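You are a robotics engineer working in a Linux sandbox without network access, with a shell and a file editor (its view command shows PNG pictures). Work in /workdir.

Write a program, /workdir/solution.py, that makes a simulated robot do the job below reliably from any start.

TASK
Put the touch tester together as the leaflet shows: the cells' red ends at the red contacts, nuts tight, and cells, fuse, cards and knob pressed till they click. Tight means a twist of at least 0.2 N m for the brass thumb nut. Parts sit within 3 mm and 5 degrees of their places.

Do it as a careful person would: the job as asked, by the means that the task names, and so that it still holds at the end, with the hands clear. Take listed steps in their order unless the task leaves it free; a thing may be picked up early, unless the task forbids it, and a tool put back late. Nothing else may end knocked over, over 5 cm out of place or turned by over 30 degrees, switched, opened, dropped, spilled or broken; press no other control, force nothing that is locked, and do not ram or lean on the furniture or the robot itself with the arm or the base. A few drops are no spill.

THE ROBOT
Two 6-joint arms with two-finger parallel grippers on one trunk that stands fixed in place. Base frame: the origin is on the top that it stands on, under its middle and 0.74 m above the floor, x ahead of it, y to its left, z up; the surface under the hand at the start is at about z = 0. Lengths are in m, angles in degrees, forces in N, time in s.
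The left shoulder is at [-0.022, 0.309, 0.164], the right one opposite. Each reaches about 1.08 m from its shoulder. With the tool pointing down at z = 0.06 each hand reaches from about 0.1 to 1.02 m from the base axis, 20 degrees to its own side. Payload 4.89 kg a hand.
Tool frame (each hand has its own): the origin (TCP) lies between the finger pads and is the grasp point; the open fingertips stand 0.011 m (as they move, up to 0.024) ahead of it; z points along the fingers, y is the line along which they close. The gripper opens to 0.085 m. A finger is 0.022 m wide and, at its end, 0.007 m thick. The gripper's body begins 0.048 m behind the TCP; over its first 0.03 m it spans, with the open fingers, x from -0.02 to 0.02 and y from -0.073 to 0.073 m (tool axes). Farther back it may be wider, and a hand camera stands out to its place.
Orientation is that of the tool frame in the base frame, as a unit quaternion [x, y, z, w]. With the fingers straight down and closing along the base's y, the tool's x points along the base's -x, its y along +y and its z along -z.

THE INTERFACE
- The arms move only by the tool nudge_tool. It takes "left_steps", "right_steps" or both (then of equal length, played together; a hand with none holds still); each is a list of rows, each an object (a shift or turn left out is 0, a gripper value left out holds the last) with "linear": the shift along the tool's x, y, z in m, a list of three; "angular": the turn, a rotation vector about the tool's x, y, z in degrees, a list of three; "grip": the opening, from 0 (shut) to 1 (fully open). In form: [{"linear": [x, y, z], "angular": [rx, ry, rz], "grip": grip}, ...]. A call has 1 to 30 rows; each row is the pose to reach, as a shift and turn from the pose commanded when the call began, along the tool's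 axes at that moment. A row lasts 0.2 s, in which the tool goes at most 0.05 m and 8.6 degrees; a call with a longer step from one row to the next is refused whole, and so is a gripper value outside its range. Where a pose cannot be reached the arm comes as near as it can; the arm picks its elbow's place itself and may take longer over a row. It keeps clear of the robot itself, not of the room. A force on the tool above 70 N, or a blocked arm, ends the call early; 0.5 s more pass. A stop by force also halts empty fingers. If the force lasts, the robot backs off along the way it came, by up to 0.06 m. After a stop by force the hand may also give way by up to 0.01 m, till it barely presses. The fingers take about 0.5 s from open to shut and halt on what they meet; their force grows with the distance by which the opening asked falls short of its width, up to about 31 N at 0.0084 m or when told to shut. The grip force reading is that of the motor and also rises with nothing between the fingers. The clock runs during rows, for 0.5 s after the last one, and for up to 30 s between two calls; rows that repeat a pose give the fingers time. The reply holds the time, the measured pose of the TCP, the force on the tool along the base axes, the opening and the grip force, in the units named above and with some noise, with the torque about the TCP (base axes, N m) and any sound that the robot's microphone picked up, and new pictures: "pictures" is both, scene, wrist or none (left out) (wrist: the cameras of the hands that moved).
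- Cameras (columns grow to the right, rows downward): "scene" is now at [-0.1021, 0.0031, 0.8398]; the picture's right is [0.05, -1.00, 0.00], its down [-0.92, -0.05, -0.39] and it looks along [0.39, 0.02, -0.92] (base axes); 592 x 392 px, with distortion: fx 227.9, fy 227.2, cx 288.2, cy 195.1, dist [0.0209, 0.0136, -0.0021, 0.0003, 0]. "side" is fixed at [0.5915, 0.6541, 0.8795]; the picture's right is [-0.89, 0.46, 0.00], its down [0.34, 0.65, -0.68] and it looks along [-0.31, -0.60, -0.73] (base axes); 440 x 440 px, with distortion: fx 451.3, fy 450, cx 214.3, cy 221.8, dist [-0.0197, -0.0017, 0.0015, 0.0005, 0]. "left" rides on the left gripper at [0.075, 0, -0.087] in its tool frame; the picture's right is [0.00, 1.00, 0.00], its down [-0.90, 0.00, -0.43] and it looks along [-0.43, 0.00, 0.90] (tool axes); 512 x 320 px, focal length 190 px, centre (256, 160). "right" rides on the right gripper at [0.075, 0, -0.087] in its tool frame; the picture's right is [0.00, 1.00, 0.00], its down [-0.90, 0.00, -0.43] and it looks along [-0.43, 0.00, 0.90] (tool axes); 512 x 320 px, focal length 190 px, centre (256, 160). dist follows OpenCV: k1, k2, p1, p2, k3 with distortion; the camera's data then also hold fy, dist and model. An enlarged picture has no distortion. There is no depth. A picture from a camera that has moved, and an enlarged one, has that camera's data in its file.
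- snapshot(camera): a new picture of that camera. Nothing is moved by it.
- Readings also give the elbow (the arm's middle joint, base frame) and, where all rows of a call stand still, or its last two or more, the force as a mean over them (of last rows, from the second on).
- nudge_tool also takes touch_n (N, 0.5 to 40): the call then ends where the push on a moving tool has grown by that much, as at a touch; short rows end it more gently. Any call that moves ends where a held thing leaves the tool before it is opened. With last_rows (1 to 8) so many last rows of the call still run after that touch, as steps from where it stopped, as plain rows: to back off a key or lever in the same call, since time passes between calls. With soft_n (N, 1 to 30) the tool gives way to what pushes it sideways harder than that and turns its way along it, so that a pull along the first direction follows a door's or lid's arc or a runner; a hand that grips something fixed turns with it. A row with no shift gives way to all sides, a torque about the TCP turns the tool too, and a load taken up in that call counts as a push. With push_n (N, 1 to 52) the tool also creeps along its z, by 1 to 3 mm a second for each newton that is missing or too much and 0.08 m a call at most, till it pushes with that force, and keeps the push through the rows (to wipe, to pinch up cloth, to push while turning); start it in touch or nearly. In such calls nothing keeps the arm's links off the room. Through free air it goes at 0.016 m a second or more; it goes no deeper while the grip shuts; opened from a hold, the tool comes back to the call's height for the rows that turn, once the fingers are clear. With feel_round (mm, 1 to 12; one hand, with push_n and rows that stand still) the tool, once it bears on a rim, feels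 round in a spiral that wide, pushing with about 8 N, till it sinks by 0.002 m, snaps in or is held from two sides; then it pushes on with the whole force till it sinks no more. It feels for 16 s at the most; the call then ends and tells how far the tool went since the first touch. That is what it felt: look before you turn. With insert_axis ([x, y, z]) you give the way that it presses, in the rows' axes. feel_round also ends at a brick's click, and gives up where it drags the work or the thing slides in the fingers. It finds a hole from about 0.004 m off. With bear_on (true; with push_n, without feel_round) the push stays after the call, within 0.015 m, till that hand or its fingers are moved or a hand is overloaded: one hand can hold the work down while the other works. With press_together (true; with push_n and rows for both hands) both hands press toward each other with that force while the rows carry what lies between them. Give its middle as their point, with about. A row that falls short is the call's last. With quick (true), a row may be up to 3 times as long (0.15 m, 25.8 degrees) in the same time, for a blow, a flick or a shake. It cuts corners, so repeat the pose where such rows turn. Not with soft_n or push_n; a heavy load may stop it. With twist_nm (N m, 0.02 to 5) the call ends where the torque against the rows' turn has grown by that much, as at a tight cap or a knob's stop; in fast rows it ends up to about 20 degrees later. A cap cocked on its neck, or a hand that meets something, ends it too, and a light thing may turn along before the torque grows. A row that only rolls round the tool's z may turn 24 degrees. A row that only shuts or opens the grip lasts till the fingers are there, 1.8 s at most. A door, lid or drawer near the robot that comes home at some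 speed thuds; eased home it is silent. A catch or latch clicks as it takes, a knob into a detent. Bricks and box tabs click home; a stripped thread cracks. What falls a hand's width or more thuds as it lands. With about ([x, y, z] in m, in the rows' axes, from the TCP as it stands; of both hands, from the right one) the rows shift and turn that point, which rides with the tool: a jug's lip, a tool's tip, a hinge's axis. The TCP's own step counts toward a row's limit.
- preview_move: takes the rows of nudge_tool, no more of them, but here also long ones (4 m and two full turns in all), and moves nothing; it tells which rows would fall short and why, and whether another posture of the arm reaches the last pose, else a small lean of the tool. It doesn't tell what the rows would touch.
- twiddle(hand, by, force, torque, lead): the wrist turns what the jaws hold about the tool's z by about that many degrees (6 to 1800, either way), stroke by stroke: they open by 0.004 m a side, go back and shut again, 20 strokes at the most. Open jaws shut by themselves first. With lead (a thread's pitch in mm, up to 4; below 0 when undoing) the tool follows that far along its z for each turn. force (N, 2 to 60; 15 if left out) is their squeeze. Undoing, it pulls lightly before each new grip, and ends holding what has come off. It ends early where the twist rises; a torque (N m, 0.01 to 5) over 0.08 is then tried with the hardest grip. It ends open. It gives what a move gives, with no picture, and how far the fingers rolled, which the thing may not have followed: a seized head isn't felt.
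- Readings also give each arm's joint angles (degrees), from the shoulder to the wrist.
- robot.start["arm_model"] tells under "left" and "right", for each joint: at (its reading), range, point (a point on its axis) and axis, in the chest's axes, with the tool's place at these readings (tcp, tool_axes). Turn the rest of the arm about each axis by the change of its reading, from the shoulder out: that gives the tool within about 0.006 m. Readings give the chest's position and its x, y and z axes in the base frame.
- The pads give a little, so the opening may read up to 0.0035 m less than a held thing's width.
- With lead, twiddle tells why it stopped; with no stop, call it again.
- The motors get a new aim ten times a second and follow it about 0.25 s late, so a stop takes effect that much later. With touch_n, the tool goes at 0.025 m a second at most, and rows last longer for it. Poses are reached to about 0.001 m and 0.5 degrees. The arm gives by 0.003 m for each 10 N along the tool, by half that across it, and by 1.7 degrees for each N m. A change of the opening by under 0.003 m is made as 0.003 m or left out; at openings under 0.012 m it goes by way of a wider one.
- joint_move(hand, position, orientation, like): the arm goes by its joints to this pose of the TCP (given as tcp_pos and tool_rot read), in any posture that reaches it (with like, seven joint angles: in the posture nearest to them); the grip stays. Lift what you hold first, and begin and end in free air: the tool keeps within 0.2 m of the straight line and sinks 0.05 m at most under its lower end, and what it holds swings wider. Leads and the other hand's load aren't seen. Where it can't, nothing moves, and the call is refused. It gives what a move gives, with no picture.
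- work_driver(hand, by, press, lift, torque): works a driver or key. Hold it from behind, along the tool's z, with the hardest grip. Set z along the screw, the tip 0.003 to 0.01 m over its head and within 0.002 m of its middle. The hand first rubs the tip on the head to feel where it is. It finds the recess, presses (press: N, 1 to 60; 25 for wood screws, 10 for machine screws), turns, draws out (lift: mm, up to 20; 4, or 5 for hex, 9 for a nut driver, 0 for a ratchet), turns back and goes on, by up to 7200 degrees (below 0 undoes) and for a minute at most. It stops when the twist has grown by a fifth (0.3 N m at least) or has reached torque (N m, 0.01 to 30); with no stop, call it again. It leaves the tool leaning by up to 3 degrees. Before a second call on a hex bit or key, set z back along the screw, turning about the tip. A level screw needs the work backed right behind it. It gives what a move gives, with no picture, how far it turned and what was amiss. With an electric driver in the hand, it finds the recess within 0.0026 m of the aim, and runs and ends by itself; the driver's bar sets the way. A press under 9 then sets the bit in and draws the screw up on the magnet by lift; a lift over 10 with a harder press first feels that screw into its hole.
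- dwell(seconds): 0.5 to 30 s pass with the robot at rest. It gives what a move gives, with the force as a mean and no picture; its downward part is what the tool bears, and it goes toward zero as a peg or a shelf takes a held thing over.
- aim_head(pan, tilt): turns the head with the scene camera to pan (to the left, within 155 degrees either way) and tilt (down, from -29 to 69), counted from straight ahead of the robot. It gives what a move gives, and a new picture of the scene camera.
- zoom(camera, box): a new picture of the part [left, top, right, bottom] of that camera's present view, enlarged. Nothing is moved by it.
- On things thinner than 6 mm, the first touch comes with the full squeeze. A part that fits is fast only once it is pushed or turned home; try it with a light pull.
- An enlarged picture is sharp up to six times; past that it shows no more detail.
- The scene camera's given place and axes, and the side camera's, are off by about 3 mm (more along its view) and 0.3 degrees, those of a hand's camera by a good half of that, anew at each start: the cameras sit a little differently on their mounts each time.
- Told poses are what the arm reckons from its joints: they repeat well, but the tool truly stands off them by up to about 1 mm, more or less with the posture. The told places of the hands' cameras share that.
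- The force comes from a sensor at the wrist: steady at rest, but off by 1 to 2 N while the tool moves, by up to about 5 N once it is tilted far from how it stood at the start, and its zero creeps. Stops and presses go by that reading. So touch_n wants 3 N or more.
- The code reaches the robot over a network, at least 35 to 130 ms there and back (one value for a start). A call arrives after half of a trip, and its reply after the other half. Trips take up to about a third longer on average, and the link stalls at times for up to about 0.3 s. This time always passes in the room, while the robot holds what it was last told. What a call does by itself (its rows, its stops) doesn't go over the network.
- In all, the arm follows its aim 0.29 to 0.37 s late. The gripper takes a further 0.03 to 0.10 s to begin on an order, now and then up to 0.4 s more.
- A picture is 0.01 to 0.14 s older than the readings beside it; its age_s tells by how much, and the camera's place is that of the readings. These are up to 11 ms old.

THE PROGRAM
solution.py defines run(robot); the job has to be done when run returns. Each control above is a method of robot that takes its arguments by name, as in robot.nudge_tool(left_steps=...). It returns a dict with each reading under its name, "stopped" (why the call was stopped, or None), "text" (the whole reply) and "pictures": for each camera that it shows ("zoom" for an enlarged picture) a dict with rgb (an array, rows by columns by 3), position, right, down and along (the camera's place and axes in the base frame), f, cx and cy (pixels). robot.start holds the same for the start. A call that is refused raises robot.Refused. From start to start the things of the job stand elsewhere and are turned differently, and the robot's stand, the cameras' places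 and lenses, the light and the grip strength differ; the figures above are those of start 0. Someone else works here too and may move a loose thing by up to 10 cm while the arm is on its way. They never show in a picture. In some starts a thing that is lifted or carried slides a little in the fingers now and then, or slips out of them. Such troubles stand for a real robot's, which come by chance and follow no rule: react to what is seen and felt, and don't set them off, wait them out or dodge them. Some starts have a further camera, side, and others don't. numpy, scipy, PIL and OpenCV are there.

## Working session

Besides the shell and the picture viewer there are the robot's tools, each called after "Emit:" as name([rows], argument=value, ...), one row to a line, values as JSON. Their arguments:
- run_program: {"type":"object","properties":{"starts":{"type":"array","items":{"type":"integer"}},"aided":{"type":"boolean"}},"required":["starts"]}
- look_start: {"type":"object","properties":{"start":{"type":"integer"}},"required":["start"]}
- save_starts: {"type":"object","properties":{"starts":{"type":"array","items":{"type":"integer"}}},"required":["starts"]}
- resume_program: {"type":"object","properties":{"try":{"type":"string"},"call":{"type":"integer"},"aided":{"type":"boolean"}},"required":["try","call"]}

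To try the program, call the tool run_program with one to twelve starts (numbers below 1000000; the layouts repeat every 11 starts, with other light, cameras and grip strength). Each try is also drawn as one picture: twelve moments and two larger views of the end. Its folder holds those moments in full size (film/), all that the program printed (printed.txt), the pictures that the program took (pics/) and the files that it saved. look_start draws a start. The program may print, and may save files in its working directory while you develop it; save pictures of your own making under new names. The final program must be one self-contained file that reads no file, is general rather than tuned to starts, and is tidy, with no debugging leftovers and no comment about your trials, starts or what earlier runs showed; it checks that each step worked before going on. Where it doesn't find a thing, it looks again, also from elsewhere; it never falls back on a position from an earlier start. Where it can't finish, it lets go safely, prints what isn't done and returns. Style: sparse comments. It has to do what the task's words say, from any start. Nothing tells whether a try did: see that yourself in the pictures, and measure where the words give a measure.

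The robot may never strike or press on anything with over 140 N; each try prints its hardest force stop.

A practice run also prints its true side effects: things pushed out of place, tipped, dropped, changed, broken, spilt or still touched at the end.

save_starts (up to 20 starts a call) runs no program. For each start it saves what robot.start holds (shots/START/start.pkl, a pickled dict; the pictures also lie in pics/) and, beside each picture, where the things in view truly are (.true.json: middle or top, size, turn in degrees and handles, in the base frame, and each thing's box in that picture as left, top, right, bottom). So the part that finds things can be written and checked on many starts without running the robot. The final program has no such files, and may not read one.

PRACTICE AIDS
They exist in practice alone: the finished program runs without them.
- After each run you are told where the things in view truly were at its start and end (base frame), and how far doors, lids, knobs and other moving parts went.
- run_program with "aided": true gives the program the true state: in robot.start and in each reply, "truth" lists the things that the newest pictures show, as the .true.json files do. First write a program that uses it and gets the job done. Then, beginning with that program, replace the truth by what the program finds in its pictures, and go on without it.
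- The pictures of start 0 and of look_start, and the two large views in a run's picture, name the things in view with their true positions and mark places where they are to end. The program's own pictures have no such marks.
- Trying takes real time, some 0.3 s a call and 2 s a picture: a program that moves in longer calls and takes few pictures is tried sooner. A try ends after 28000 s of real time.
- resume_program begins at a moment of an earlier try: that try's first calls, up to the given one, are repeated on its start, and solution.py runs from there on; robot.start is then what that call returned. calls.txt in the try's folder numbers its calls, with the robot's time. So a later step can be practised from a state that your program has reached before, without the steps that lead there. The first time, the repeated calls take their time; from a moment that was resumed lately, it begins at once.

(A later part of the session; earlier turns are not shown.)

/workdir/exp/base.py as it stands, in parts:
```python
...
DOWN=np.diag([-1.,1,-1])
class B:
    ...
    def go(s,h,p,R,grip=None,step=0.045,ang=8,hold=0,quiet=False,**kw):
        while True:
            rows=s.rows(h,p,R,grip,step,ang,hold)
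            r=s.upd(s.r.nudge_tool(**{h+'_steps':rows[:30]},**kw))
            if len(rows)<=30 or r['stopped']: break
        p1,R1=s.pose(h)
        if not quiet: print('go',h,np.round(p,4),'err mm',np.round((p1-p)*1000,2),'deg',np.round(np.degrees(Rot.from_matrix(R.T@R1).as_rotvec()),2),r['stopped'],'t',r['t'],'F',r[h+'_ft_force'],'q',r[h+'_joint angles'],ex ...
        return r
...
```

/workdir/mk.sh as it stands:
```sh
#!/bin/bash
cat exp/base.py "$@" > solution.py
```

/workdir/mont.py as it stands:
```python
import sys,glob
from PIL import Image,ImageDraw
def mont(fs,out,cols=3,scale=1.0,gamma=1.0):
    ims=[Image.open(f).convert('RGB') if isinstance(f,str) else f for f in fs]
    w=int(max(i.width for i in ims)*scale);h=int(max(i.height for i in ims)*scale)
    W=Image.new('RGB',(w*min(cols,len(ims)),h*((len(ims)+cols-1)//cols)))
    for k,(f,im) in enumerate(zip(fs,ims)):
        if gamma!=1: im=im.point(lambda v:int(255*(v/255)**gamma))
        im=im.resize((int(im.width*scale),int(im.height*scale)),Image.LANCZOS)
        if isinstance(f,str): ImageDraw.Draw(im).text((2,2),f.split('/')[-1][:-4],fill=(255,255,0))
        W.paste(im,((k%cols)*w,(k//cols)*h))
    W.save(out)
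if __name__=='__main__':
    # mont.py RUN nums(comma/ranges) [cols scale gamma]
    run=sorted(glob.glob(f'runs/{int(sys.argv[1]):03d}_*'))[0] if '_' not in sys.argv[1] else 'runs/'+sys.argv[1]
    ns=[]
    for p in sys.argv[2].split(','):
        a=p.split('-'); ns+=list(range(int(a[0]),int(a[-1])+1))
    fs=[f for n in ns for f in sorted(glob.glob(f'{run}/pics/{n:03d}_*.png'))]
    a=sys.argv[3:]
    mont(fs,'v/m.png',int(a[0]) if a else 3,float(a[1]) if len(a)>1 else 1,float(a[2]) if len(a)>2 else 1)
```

Emit:
run_program(starts=[3], aided=true)

```text
start 3: the program ran to its end; ended at 103 s after 106 calls; force stops 0; side effects: none; picture: runs/006_start3/film.png
truly, at the start (base frame, m): touch tester chassis middle [0.3, 0.01, 0.026], turned -91.0 degrees; main board middle [0.111, -0.165, 0.018], turned -88.0 degrees; tester cover middle [0.329, 0.267, 0.014], turned -13.0 degrees; cell middle [0.189, -0.377, 0.009], turned 67.0 degrees; cell middle [0.323, -0.445, 0.011], turned -66.0 degrees; fuse middle [0.434, -0.132, 0.003], turned 59.0 degrees; brass thumb nut middle [0.062, 0.19, 0.007], turned 105.0 degrees; brass thumb nut middle [0.22, 0.449, 0.007], turned 23.0 degrees; round knob middle [0.116, 0.317, 0.008], turned 15.0 degrees; red model card middle [0.322, -0.204, 0.026], turned -88.0 degrees; blue model card middle [0.326, -0.3, 0.026], turned -88.0 degrees; yellow model card middle [0.324, -0.268, 0.026], turned -88.0 degrees; white model card middle [0.32, -0.173, 0.026], turned -88.0 degrees; tester leaflet middle [0.574, -0.006, 0.133], turned -89.0 degrees; sealed cragfil carton middle [0.617, -0.435, 0.052], turned -92.0 degrees; cell rest middle [0.362, -0.388, 0.007], turned -81.0 degrees
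truly, at the end (base frame, m): touch tester chassis middle [0.3, 0.01, 0.026], turned -91.0 degrees; main board middle [0.111, -0.165, 0.018], turned -88.0 degrees; tester cover middle [0.329, 0.267, 0.014], turned -13.0 degrees; cell middle [0.189, -0.377, 0.009], turned 67.0 degrees; cell middle [0.323, -0.445, 0.011], turned -66.0 degrees; fuse middle [0.434, -0.132, 0.003], turned 59.0 degrees; brass thumb nut middle [0.062, 0.19, 0.007], turned 105.0 degrees; brass thumb nut middle [0.22, 0.449, 0.007], turned 23.0 degrees; round knob middle [0.116, 0.317, 0.008], turned 15.0 degrees; red model card middle [0.322, -0.204, 0.026], turned -88.0 degrees; blue model card middle [0.326, -0.3, 0.026], turned -88.0 degrees; yellow model card middle [0.324, -0.268, 0.026], turned -88.0 degrees; white model card middle [0.32, -0.173, 0.026], turned -88.0 degrees; cell rest middle [0.362, -0.388, 0.007], turned -81.0 degrees; slotted card holder middle [0.323, -0.236, 0.009], turned -88.0 degrees; sealed cragfil carton middle [0.617, -0.435, 0.052], turned -92.0 degrees
0.0851
0.064
0.042
0.0211
0.0
right [0.3   0.01  0.015] -90 6
right [0.3   0.01  0.015] 0 6
right [0.3   0.01  0.015] 90 6
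right [0.3   0.01  0.015] 170 6
right [ 0.434 -0.132  0.003] 90 1
right [ 0.434 -0.132  0.003] 0 1
right [ 0.434 -0.132  0.003] -60 1
right [ 0.323 -0.236  0.03 ] -90 2
right [ 0.323 -0.236  0.03 ] 0 2
right [ 0.323 -0.236  0.03 ] 90 2
right [ 0.323 -0.445  0.011] 0 2
right [ 0.323 -0.445  0.011] 60 2
right [ 0.111 -0.165  0.01 ] 90 3
right [ 0.111 -0.165  0.01 ] 150 3
right [ 0.111 -0.165  0.01 ] 150 3
right [ 0.111 -0.165  0.01 ] 60 3
left [0.329 0.267 0.005] 90 3
left [0.329 0.267 0.005] 0 3
left [0.329 0.267 0.005] -90 3
left [0.329 0.267 0.005] -170 3
short left [0.22, 0.449, 0.007] -170 0.16028552510702615 None
left [0.22  0.449 0.007] -170 2
short left [0.22, 0.449, 0.007] -110 0.06387908913952793 None
left [0.22  0.449 0.007] -110 2
```

```bash
cd /workdir; R=$(ls -d runs/* | tail -1); ls $R/pics | grep zoom.png | cut -c1-3 | tr '\n' ' '; grep -E "short|^0" $R/printed.txt
```

```text
005 006 008 009 012 013 015 017 021 022 023 024 025 026 029 030 031 032 033 034 036 037 038 039 040 041 044 045 046 047 048 049 052 054 057 059 060 063 064 066 067 070 071 073 074 078 079 080 083 084 085 087 088 089 092 093 094 099 100 101 103 104 105 108 109 110 112 113 114 117 118 120 121 0.0851
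0.064
0.042
0.0211
0.0
short left [0.22, 0.449, 0.007] -170 0.16028552510702615 None
short left [0.22, 0.449, 0.007] -110 0.06387908913952793 None
```

```bash
cd /workdir; python3 mont.py 6 29-34,44-49 3 1.15 0.65; cp v/m.png v/m1.png;  python3 mont.py 6 52-74 3 1.15 0.65; cp v/m.png v/m2.png; python3 mont.py 6 78-85,99-104,118,121 3 1.1 0.65
```

```text
(no output)
```

View /workdir/v/m1.png

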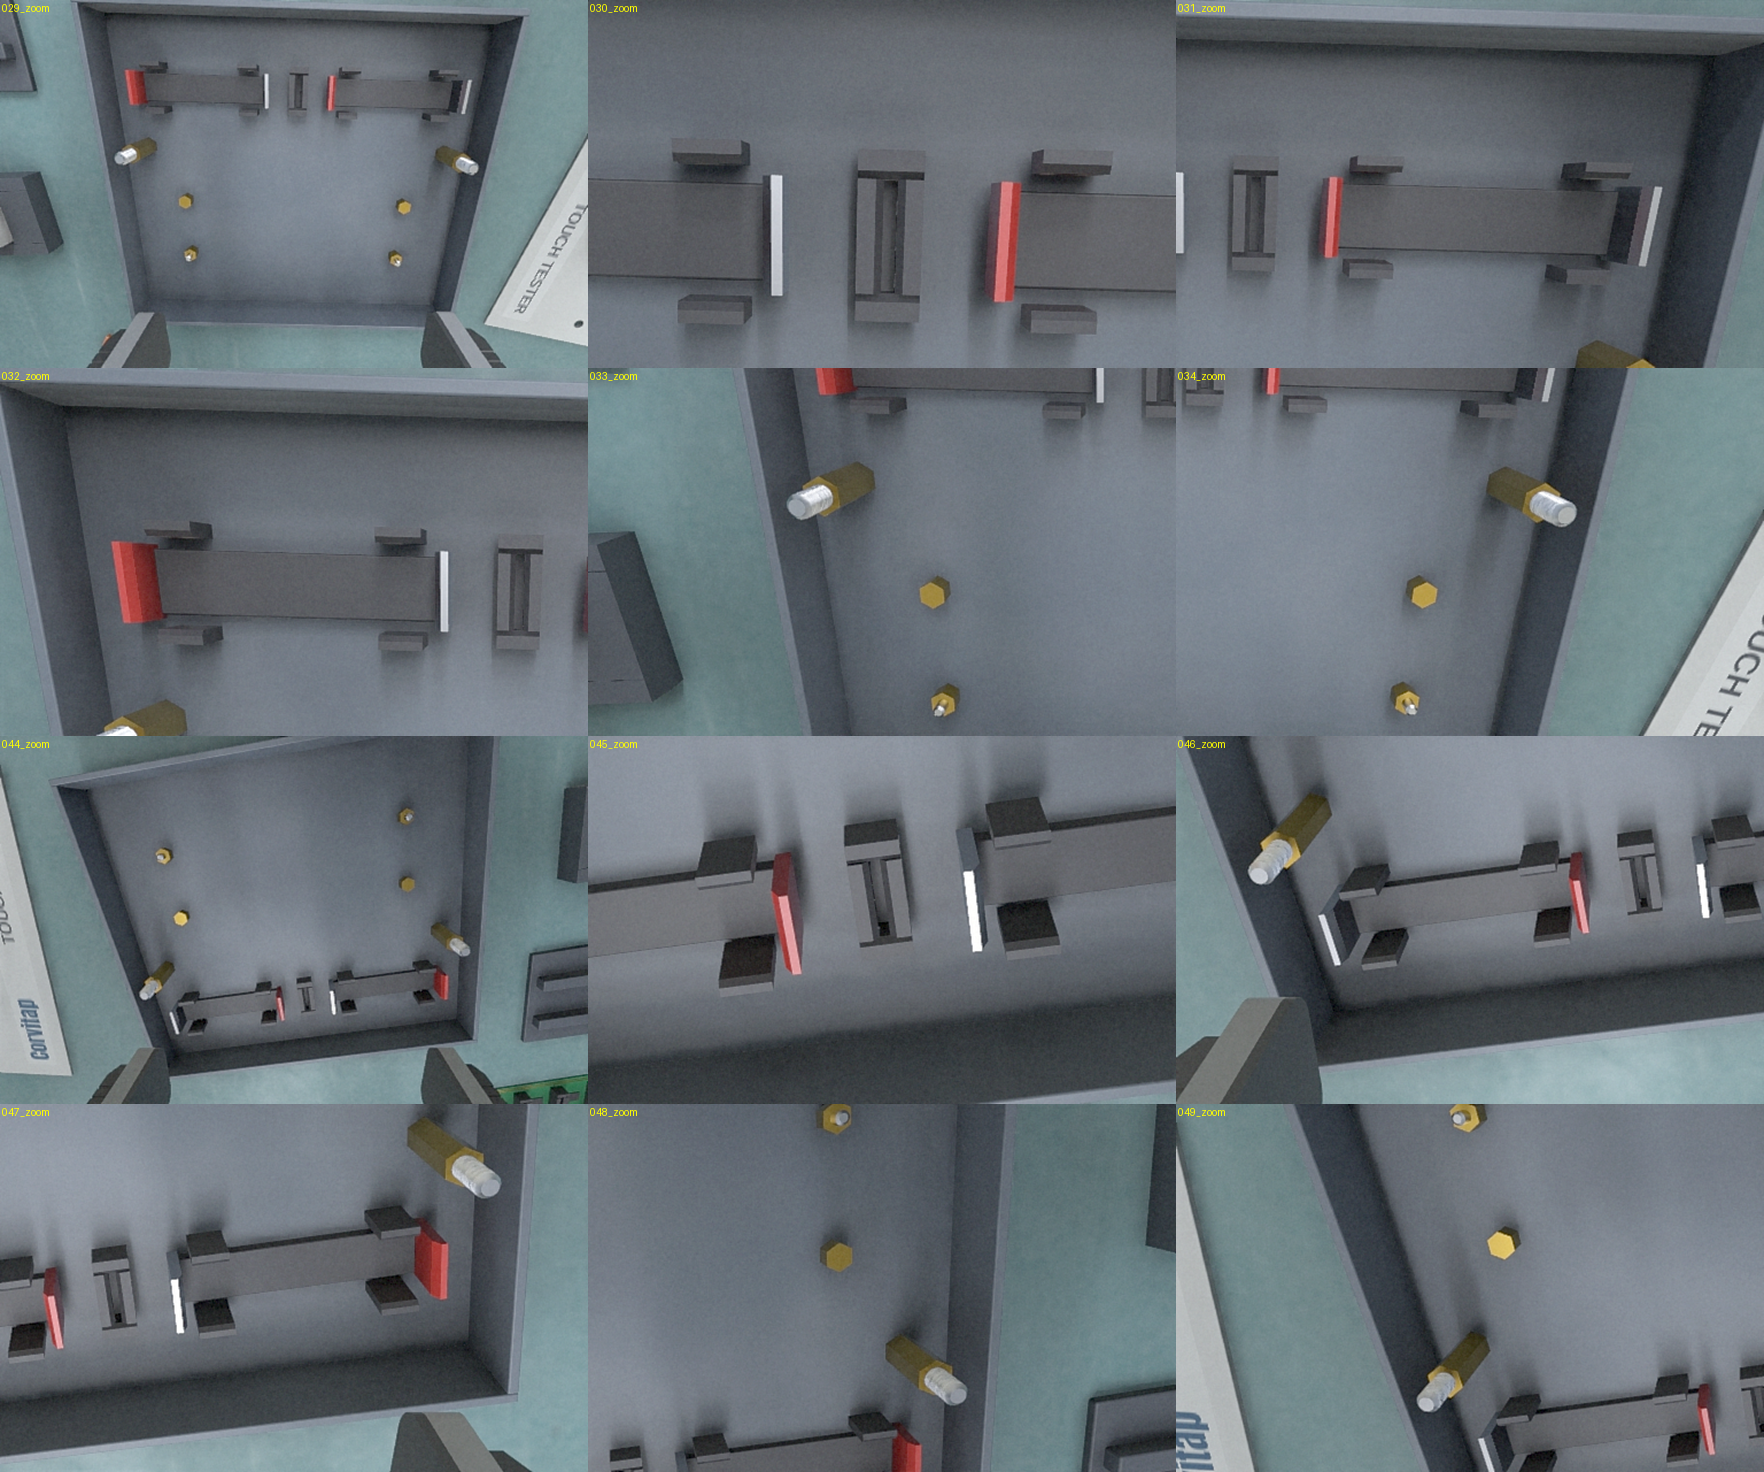

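View /workdir/v/m2.png

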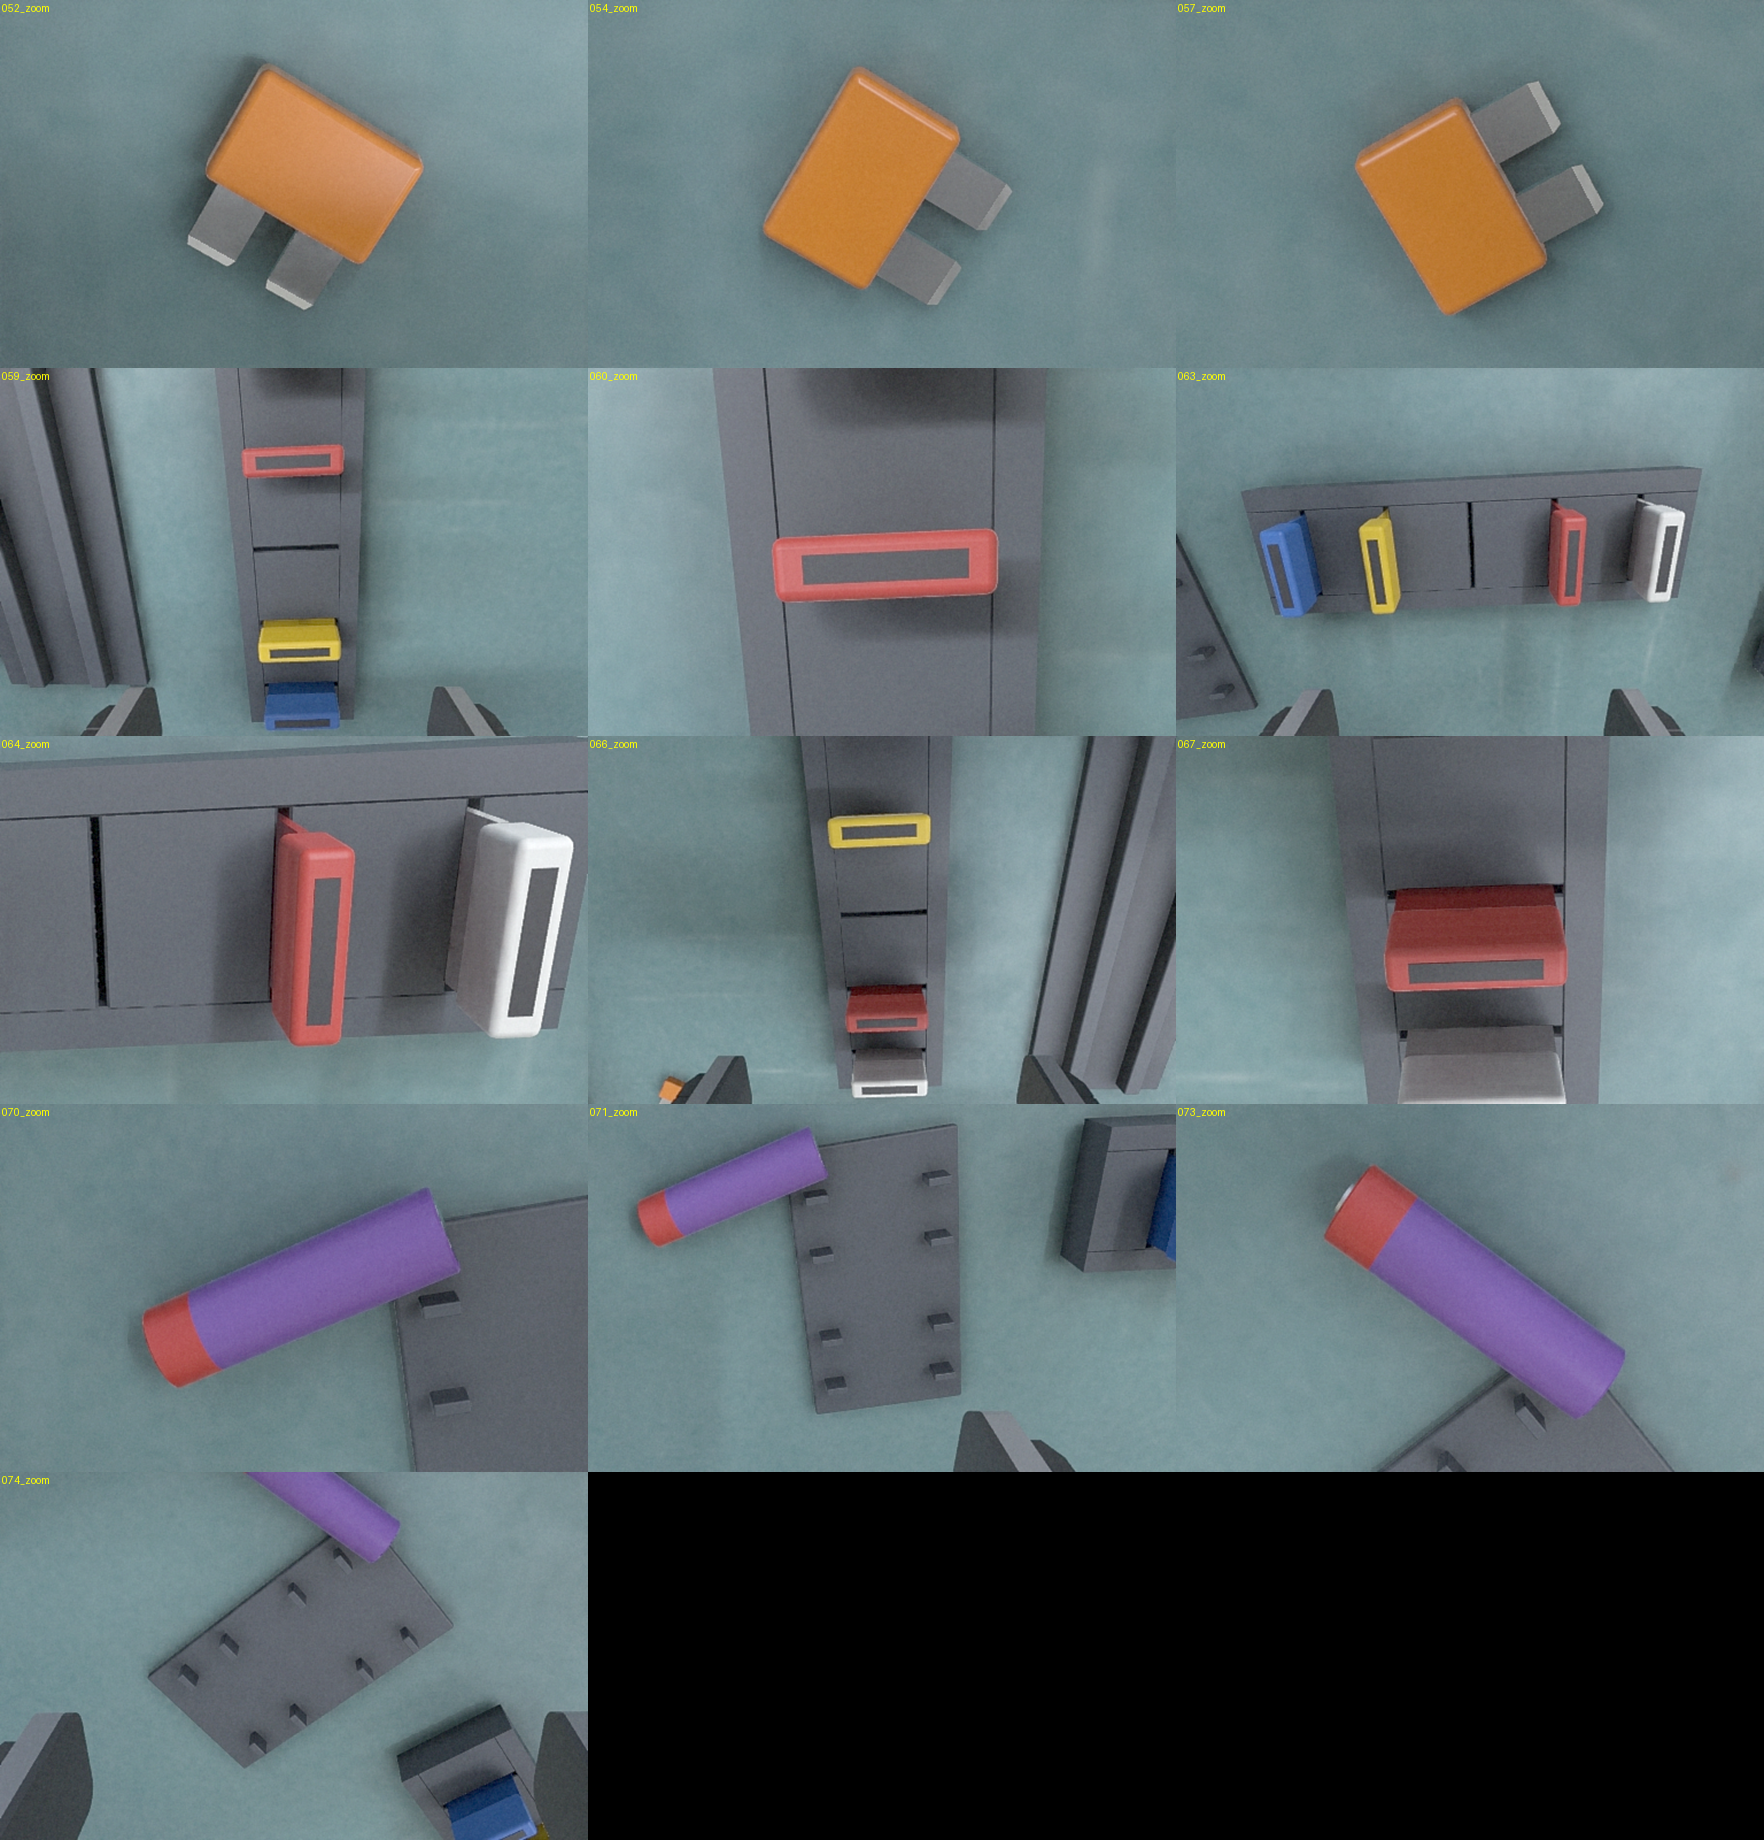

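View /workdir/v/m.png

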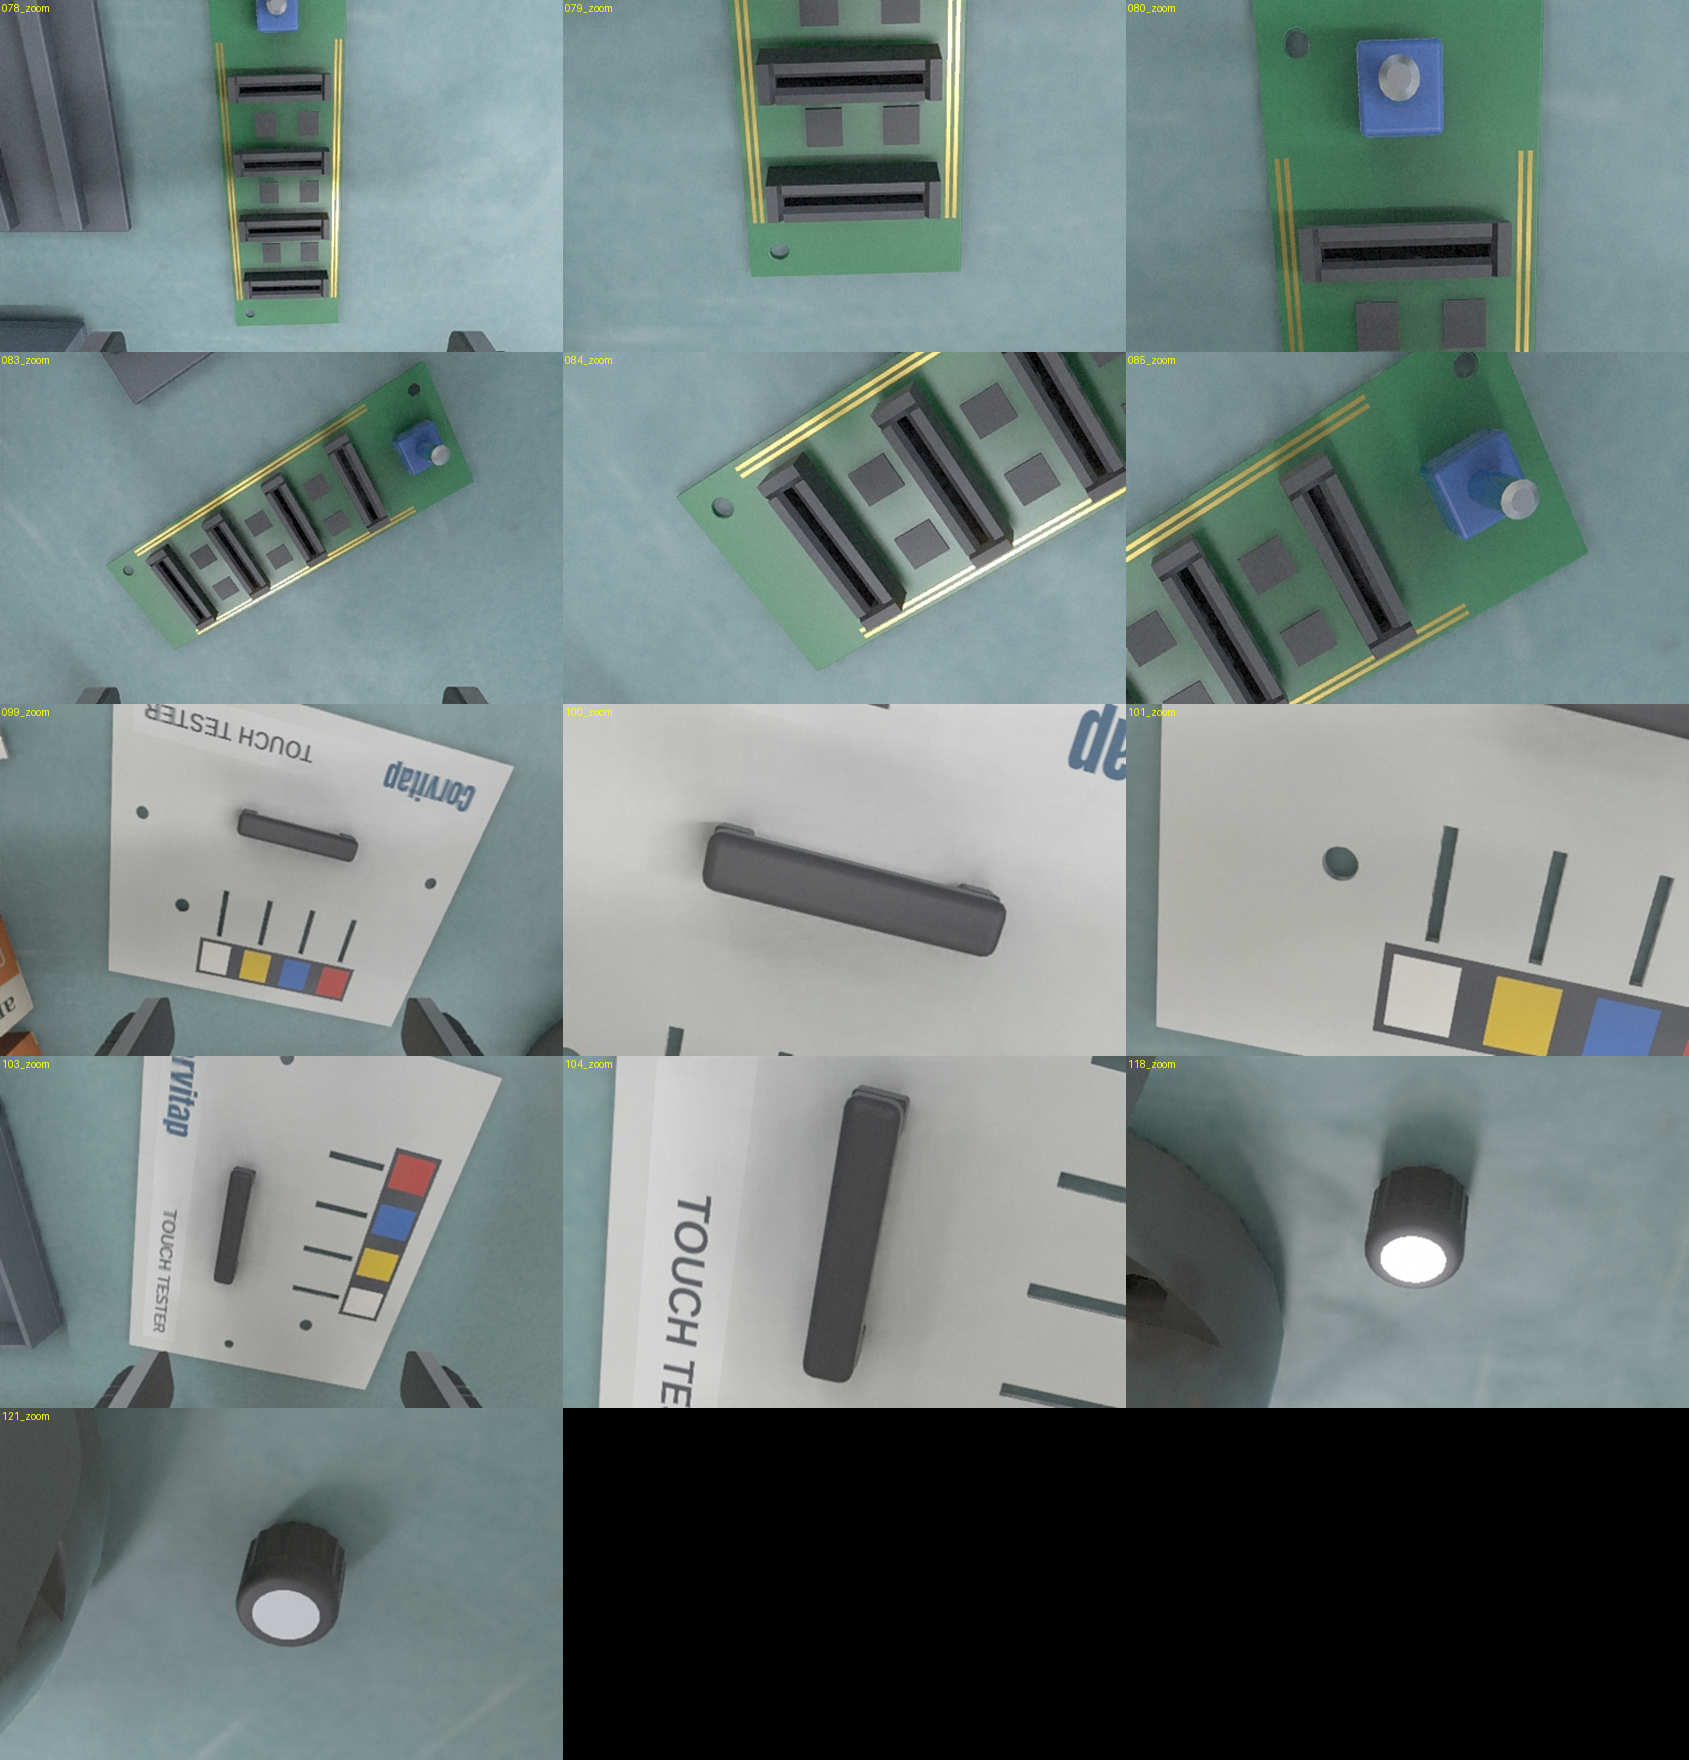

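```bash
cd /workdir
cat > exp/e4.py <<'E'
def frame(z,x):
    z=np.array(z,float); z/=np.linalg.norm(z); x=np.array(x,float); x-=z*(x@z); x/=np.linalg.norm(x); return np.c_[x,np.cross(z,x),z]
def run(robot):
    b=B(robot)
    zA=np.array([0,1,-1])/2**.5; d=np.array([0,-1,-1])/2**.5
    RA=frame(zA,d); RB=frame(d,[-1,0,0])
    F=np.array([0.3,0,0.2])
    pA=F-zA*0.021+d*0.013
    b.go('left',[0.3,0.25,0.33],DOWN,quiet=True)
    b.go('right',[0.3,-0.15,0.3],DOWN,quiet=True)
    b.go('right',pA,RA,grip=0.22)
    b.go('left',F-d*0.1,RB,grip=0.2)
    rows=[dict(linear=[0,0,0.004*k]) for k in range(1,25)]
    print(robot.preview_move(left_steps=rows)['text'])
    b.go('left',F-d*0.04,RB,grip=0.2,step=0.01,pictures='both')
    b.go('left',F-d*0.023,RB,grip=0.2,step=0.005,touch_n=5,pictures='both')
    robot.snapshot(camera='right'); robot.snapshot(camera='side')
E
./mk.sh exp/kin.py exp/e4.py
```

```text
(no output)
```

Emit:
run_program(starts=[3], aided=true)

```text
start 3: the program ran to its end; ended at 14 s after 9 calls; force stops 0; side effects: none; picture: runs/007_start3/film.png
truly, at the start (base frame, m): touch tester chassis middle [0.3, 0.01, 0.026], turned -91.0 degrees; main board middle [0.111, -0.165, 0.018], turned -88.0 degrees; tester cover middle [0.329, 0.267, 0.014], turned -13.0 degrees; cell middle [0.189, -0.377, 0.009], turned 67.0 degrees; cell middle [0.323, -0.445, 0.011], turned -66.0 degrees; fuse middle [0.434, -0.132, 0.003], turned 59.0 degrees; brass thumb nut middle [0.062, 0.19, 0.007], turned 105.0 degrees; brass thumb nut middle [0.22, 0.449, 0.007], turned 23.0 degrees; round knob middle [0.116, 0.317, 0.008], turned 15.0 degrees; red model card middle [0.322, -0.204, 0.026], turned -88.0 degrees; blue model card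 middle [0.326, -0.3, 0.026], turned -88.0 degrees; yellow model card middle [0.324, -0.268, 0.026], turned -88.0 degrees; white model card middle [0.32, -0.173, 0.026], turned -88.0 degrees; tester leaflet middle [0.574, -0.006, 0.133], turned -89.0 degrees; sealed cragfil carton middle [0.617, -0.435, 0.052], turned -92.0 degrees; cell rest middle [0.362, -0.388, 0.007], turned -81.0 degrees
truly, at the end (base frame, m): touch tester chassis middle [0.3, 0.01, 0.026], turned -91.0 degrees; main board middle [0.111, -0.165, 0.018], turned -88.0 degrees; tester cover middle [0.329, 0.267, 0.014], turned -13.0 degrees; cell middle [0.189, -0.377, 0.009], turned 67.0 degrees; cell middle [0.323, -0.445, 0.011], turned -66.0 degrees; fuse middle [0.434, -0.132, 0.003], turned 59.0 degrees; brass thumb nut middle [0.062, 0.19, 0.007], turned 105.0 degrees; brass thumb nut middle [0.22, 0.449, 0.007], turned 23.0 degrees; round knob middle [0.116, 0.317, 0.008], turned 15.0 degrees; red model card middle [0.322, -0.204, 0.026], turned -88.0 degrees; blue model card middle [0.326, -0.3, 0.026], turned -88.0 degrees; yellow model card middle [0.324, -0.268, 0.026], turned -88.0 degrees; white model card middle [0.32, -0.173, 0.026], turned -88.0 degrees; slotted card holder middle [0.323, -0.236, 0.009], turned -88.0 degrees; tester leaflet middle [0.574, -0.006, 0.133], turned -89.0 degrees; ribbed board rest middle [0.213, -0.225, 0.007], turned -90.0 degrees
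go right [ 0.3    -0.024   0.2057] err mm [0.2  0.54 1.24] deg [ 0.03 -0.26  0.07] None t 7.8 F [3.2, -0.5, -0.2] q [19.0, -15.6, 0.0, 141.1, 143.8, 47.8, -63.7] ["right joints allow a turn about the tool's z of: [240.0, -110.0]"]
go left [0.3    0.0707 0.2707] err mm [-0.2   0.09  0.49] deg [-0.44  0.15  0.06] None t 9.8 F [-0.1, 0.7, -1.1] q [10.2, -29.2, 0.0, 135.2, 115.8, 46.3, 14.1] ["left joints allow a turn about the tool's z of: [180.0, -160.0]"]
every row is in reach
go left [0.3    0.0283 0.2283] err mm [-0.2  -0.58  0.02] deg [ 0.18 -0.06  0.15] None t 12.0 F [0.1, 0.8, -0.8] q [18.3, -18.8, 0.0, 139.1, 137.9, 47.7, 25.0] ["left joints allow a turn about the tool's z of: [200.0, -150.0]"]
go left [0.3    0.0163 0.2163] err mm [0.3  0.44 0.34] deg [ 0.18 -0.06  0.15] None t 13.6 F [-0.1, 0.9, -1.1] q [20.3, -15.5, 0.0, 139.6, 143.4, 48.3, 27.5] ["left joints allow a turn about the tool's z of: [200.0, -140.0]"]
```

```bash
cd /workdir; python3 mont.py 7 5-20 3 1 0.7
```

```text
(no output)
```

View /workdir/v/m.png

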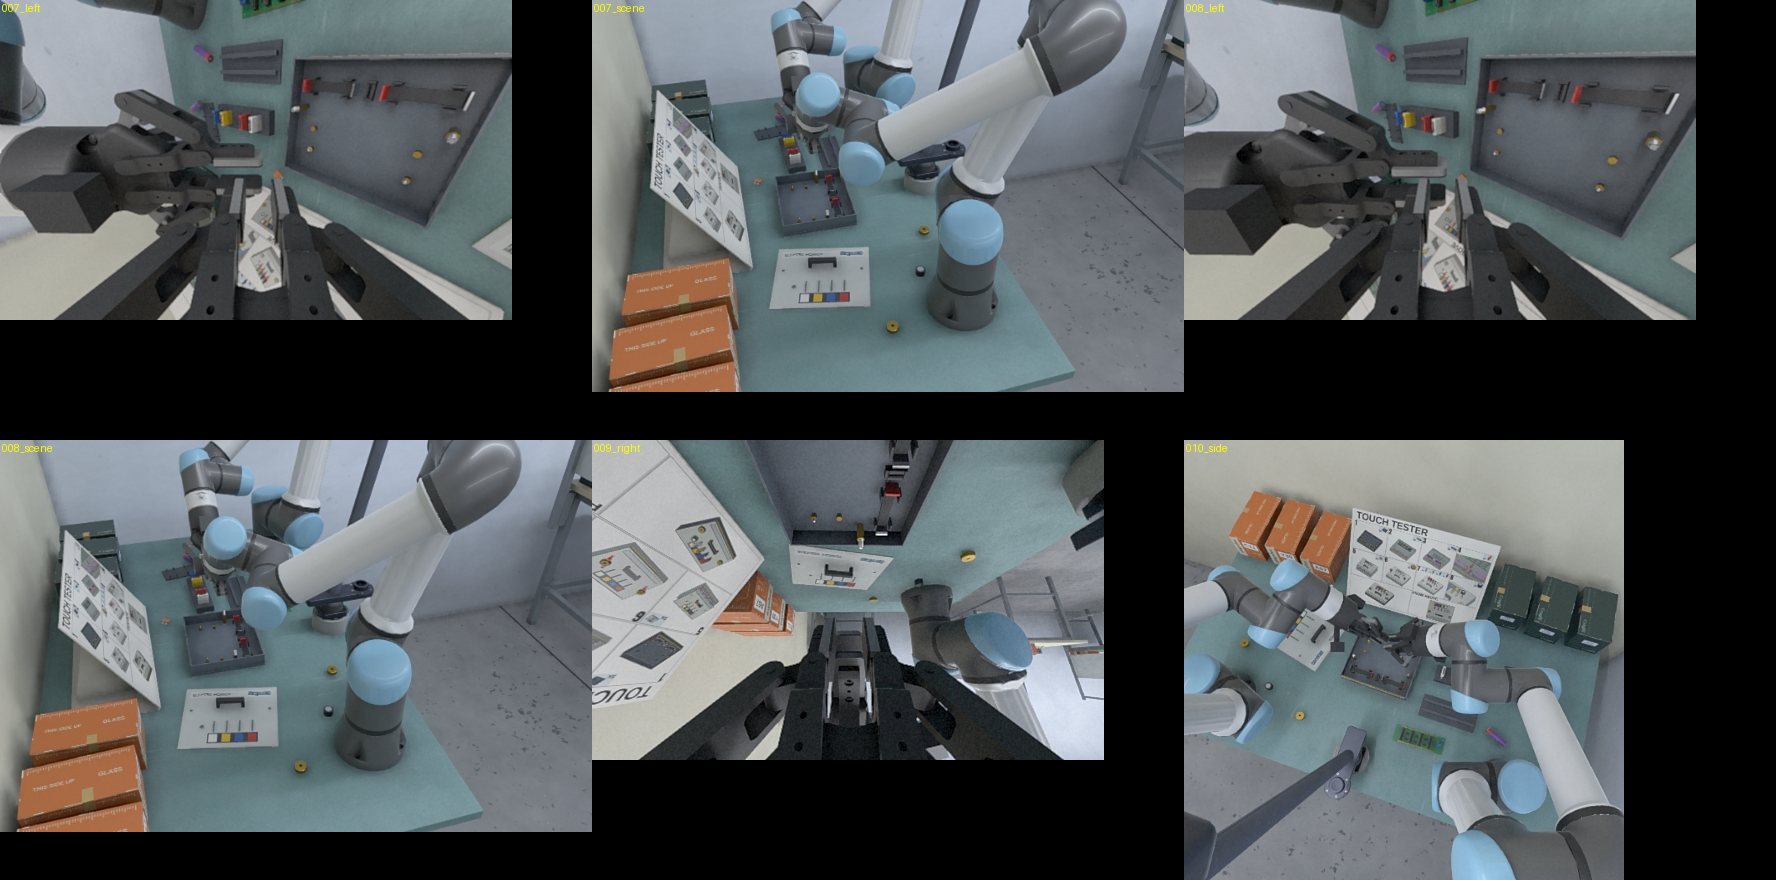

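```bash
cd /workdir
cat > exp/tri.py <<'E'
import json,numpy as np,pickle
from scipy.spatial.transform import Rotation as Rot
def ray(n,u,v,run='006_start3'):
    c=json.load(open(f'runs/{run}/pics/{n:03d}_zoom.json'))
    d=np.array(c['along'])+np.array(c['right'])*(u-c['cx'])/c['f']+np.array(c['down'])*(v-c['cy'])/c['f']
    return np.array(c['position']),d/np.linalg.norm(d)
def tri(obs,sc,o,yaw):
    A=np.zeros((3,3));b=np.zeros(3);rs=[]
    tw,th=int(512*sc),int(320*sc)
    for n,u,v in obs:
        p,d=ray(n,(u%tw)/sc,(v%th)/sc); M=np.eye(3)-np.outer(d,d);A+=M;b+=M@p;rs.append((M,p))
    X=np.linalg.solve(A,b)
    return (Rot.from_euler('z',-yaw,degrees=True).apply(X-o)*1000).round(1),round(max(np.linalg.norm(M@(X-p)) for M,p in rs)*1000,1)
def onz(n,u,v,z,sc,o,yaw):
    tw,th=int(512*sc),int(320*sc); p,d=ray(n,(u%tw)/sc,(v%th)/sc); X=p+d*(z/1000-p[2])/d[2]
    return (Rot.from_euler('z',-yaw,degrees=True).apply(X-o)*1000).round(1)
if __name__=='__main__':
    a=(1.15,[0.3,0.01,0],-91)
    for k,o in dict(studtip=[(33,797,505),(48,955,1393),(47,487,1187)],hex=[(33,820,497),(47,465,1165)],post=[(33,932,595),(48,839,1257)],rear=[(33,943,704),(48,836,1118)],pin=[(33,938,710),(48,843,1118)],
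      redo1=[(32,113,542),(47,447,1297)],redo2=[(32,122,622),(47,447,1243)],wh1=[(30,777,176),(45,977,950)],wh2=[(30,777,295),(45,969,871)],ri1=[(30,1011,183),(45,797,973)],ri2=[(30,1004,301),(45,786,893)],
      fh1=[(30,858,150),(45,911,941)],fh2=[(30,925,152),(45,861,946)],fh3=[(30,855,321),(45,898,833)],clip1=[(30,673,139),(45,1060,950)],clip2=[(30,741,141),(45,1008,957)],rim=[(29,529,15),(44,172,1075)],rim2=[(29,71,2),(47,517,1397)]).items(): print(k,*tri(o,*a))
    print('clip outer',onz(32,145,528,18,*a),onz(32,205,530,18,*a),'bed',onz(32,160,550,6,*a),onz(32,433,620,6,*a),'floorcorner',tri([(32,67,407),(47,468,1340)],*a))
    a=(1.15,[0.434,-0.132,0],59)
    for k,o in dict(b1=[(52,188,242),(54,928,305),(57,1598,214)],b2=[(52,228,266),(54,960,268),(57,1603,203)],c1=[(52,270,64),(54,764,230),(57,1448,316)]).items(): print(k,*tri(o,*a))
    print([onz(54,u,v,z,*a) for u,v,z in [(860,67,4),(960,138,4),(864,290,4),(764,230,4),(953,152,3),(926,198,3),(1012,190,2.5),(985,230,2.5)]])
    a=(1.15,[0.322,-0.204,0],-88)
    for k,o in dict(l1=[(60,802,557),(64,315,879),(67,1543,958)],l2=[(60,969,578),(64,330,1025),(67,1408,984)],headlow=[(64,277,840),(67,1557,905)],hold=[(64,278,808),(67,1564,884)]).items(): print(k,*tri(o,*a))
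    a=(1.1,[0.111,-0.165,0],-88)
    for k,o in dict(h1=[(79,779,251),(84,723,508)],h2=[(80,1297,44),(85,1466,365)],shaft=[(80,1399,76),(85,1519,499)],pot=[(80,1442,136),(85,1464,538)],pot2=[(80,1358,41),(85,1503,430)],c1=[(79,752,276),(84,677,496)],con=[(80,1299,227),(85,1305,463)],con2=[(80,1510,277),(85,1375,657)],con3=[(79,768,222),(84,757,487)],con4=[(79,757,65),(84,897,398)]).items(): print(k,*tri(o,*a))
    print([onz(78,u,v,1.6,*a) for u,v in [(217,43),(221,43),(223,43),(227,43),(237,298),(256,112),(276,136),(299,112),(319,136)]])
    a=(1.1,[0.329,0.267,0],-13)
    for k,o in dict(h1=[(99,142,812),(103,229,1343)],h2=[(99,182,905),(103,306,1325)],s1=[(99,227,891),(103,293,1288)],s2=[(99,219,936),(103,338,1295)],s4=[(99,354,920),(103,330,1154)],c=[(99,109,970),(103,365,1389)],hd=[(100,708,855),(104,828,1380)],hd2=[(100,1000,930),(104,873,1100)]).items(): print(k,*tri(o,*a))
    print([onz(101,u,v,3,*a) for u,v in [(1386,943),(1373,1030),(1394,954),(1462,968),(1451,1037),(1497,976),(1444,826),(1458,829),(1323,863),(1358,863)]],onz(99,430,883,3,*a))
    P=[];Rs=[]
    for s in range(20):
        st=pickle.load(open(f'shots/{s}/start.pkl','rb'))
        for h in('left','right'):
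            c=st['pictures'][h];R=Rot.from_quat(st[h+'_tool_rot']).as_matrix()
            P.append(R.T@(c['position']-st[h+'_tcp_pos']));Rs.append(R.T@c['along'])
    print(np.mean(P,0),np.std(P,0),np.mean(Rs,0),np.std(Rs,0))
E
python3 exp/tri.py
```

```text
studtip [ 85.8 -20.5  53.1] 0.5
hex [ 85.8 -20.   39.9] 0.6
post [66.2 11.  20.5] 0.6
rear [66.2 45.9 21. ] 0.5
pin [66.7 45.9 25.5] 0.6
redo1 [ 85.4 -59.1  31. ] 0.9
redo2 [ 85.5 -43.6  31.4] 0.4
wh1 [ 15.6 -58.6  31.7] 0.7
wh2 [ 15.9 -43.1  31.5] 0.8
ri1 [-16.9 -58.4  31.8] 1.0
ri2 [-16.6 -43.   30.7] 1.3
fh1 [  4.3 -62.5  18.2] 0.5
fh2 [ -5.5 -62.4  17.5] 0.7
fh3 [  4.6 -38.9  20.8] 0.8
clip1 [ 30.5 -63.1  27.8] 0.8
clip2 [ 21. -63.  28.] 0.9
rim [-97.7 -84.2  40.9] 3.9
rim2 [100.  -85.2  42.3] 0.7
clip outer [ 82.1 -62.2  18. ] [ 68.9 -62.   18. ] bed [ 83.8 -57.9   6. ] [ 19.6 -43.9   6. ] floorcorner (array([ 99.2, -85.5,  11. ]), np.float64(1.1))
b1 [ 9.3 -7.   8.9] 0.6
b2 [ 9.5 -3.2 11.5] 3.0
c1 [-8.9 -8.8  8.5] 1.1
[array([-8.1,  8.9,  4. ]), array([3.8, 8.2, 4. ]), array([  3.8, -10.1,   4. ]), array([-8.1, -9.9,  4. ]), array([4.1, 6.5, 3. ]), array([4.3, 1.2, 3. ]), array([11.3,  6.3,  2.5]), array([11.3,  1.4,  2.5])]
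l1 [  0.5 -10.7  46.3] 1.2
l2 [ 1.3  9.6 55.4] 1.6
headlow [  5.6 -14.3  38. ] 0.5
hold [  2.9 -16.9  23.3] 0.5
h1 [-65.3  17.5   6.9] 0.2
h2 [66.4 16.7  6.2] 0.3
shaft [58.6 -0.7 37.2] 0.1
pot [51.6 -7.  18.1] 0.6
pot2 [65.2  5.7 17.3] 0.1
c1 [-72.3  24.4   5.9] 0.3
con [36.1 18.2  5.9] 1.4
con2 [ 28.7 -18.7  15.4] 0.4
con3 [-52.6  18.5  15.7] 0.2
con4 [-19.6  18.2  10.9] 0.8
[array([48.8, 22.2,  1.6]), array([48.8, 20.8,  1.6]), array([48.7, 20. ,  1.6]), array([48.7, 18.5,  1.6]), array([-60. ,  23.5,   1.6]), array([23.7,  9.3,  1.6]), array([14.2,  1.8,  1.6]), array([23.1, -7.7,  1.6]), array([ 13.5, -15.5,   1.6])]
h1 [ 84.7 -20.1   6.1] 0.9
h2 [57.3 28.6  8.1] 1.0
s1 [31.4 12.9 10.8] 1.3
s2 [31.7 44.   7.3] 0.3
s4 [-48.9  13.9   9.2] 1.2
c [101.   85.9   8.1] 0.8
hd [ 29.2 -29.3  30.6] 1.9
hd2 [-31.6 -29.1  30.9] 1.2
[array([43.9, 49.1,  3. ]), array([44.2, 76.4,  3. ]), array([41.4, 51.8,  3. ]), array([23.1, 51.9,  3. ]), array([22.7, 73.7,  3. ]), array([13.5, 52.1,  3. ]), array([33.7, 14.1,  3. ]), array([30.2, 14.1,  3. ]), array([62.1, 30.6,  3. ]), array([53.5, 28.6,  3. ])] [-89.4 -18.8   3. ]
[ 0.07502826 -0.00011059 -0.08783619] [0.00041442 0.00049511 0.00019541] [-4.30224214e-01 -3.41855866e-04  9.02725340e-01] [0.00092214 0.00088025 0.00044296]
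```

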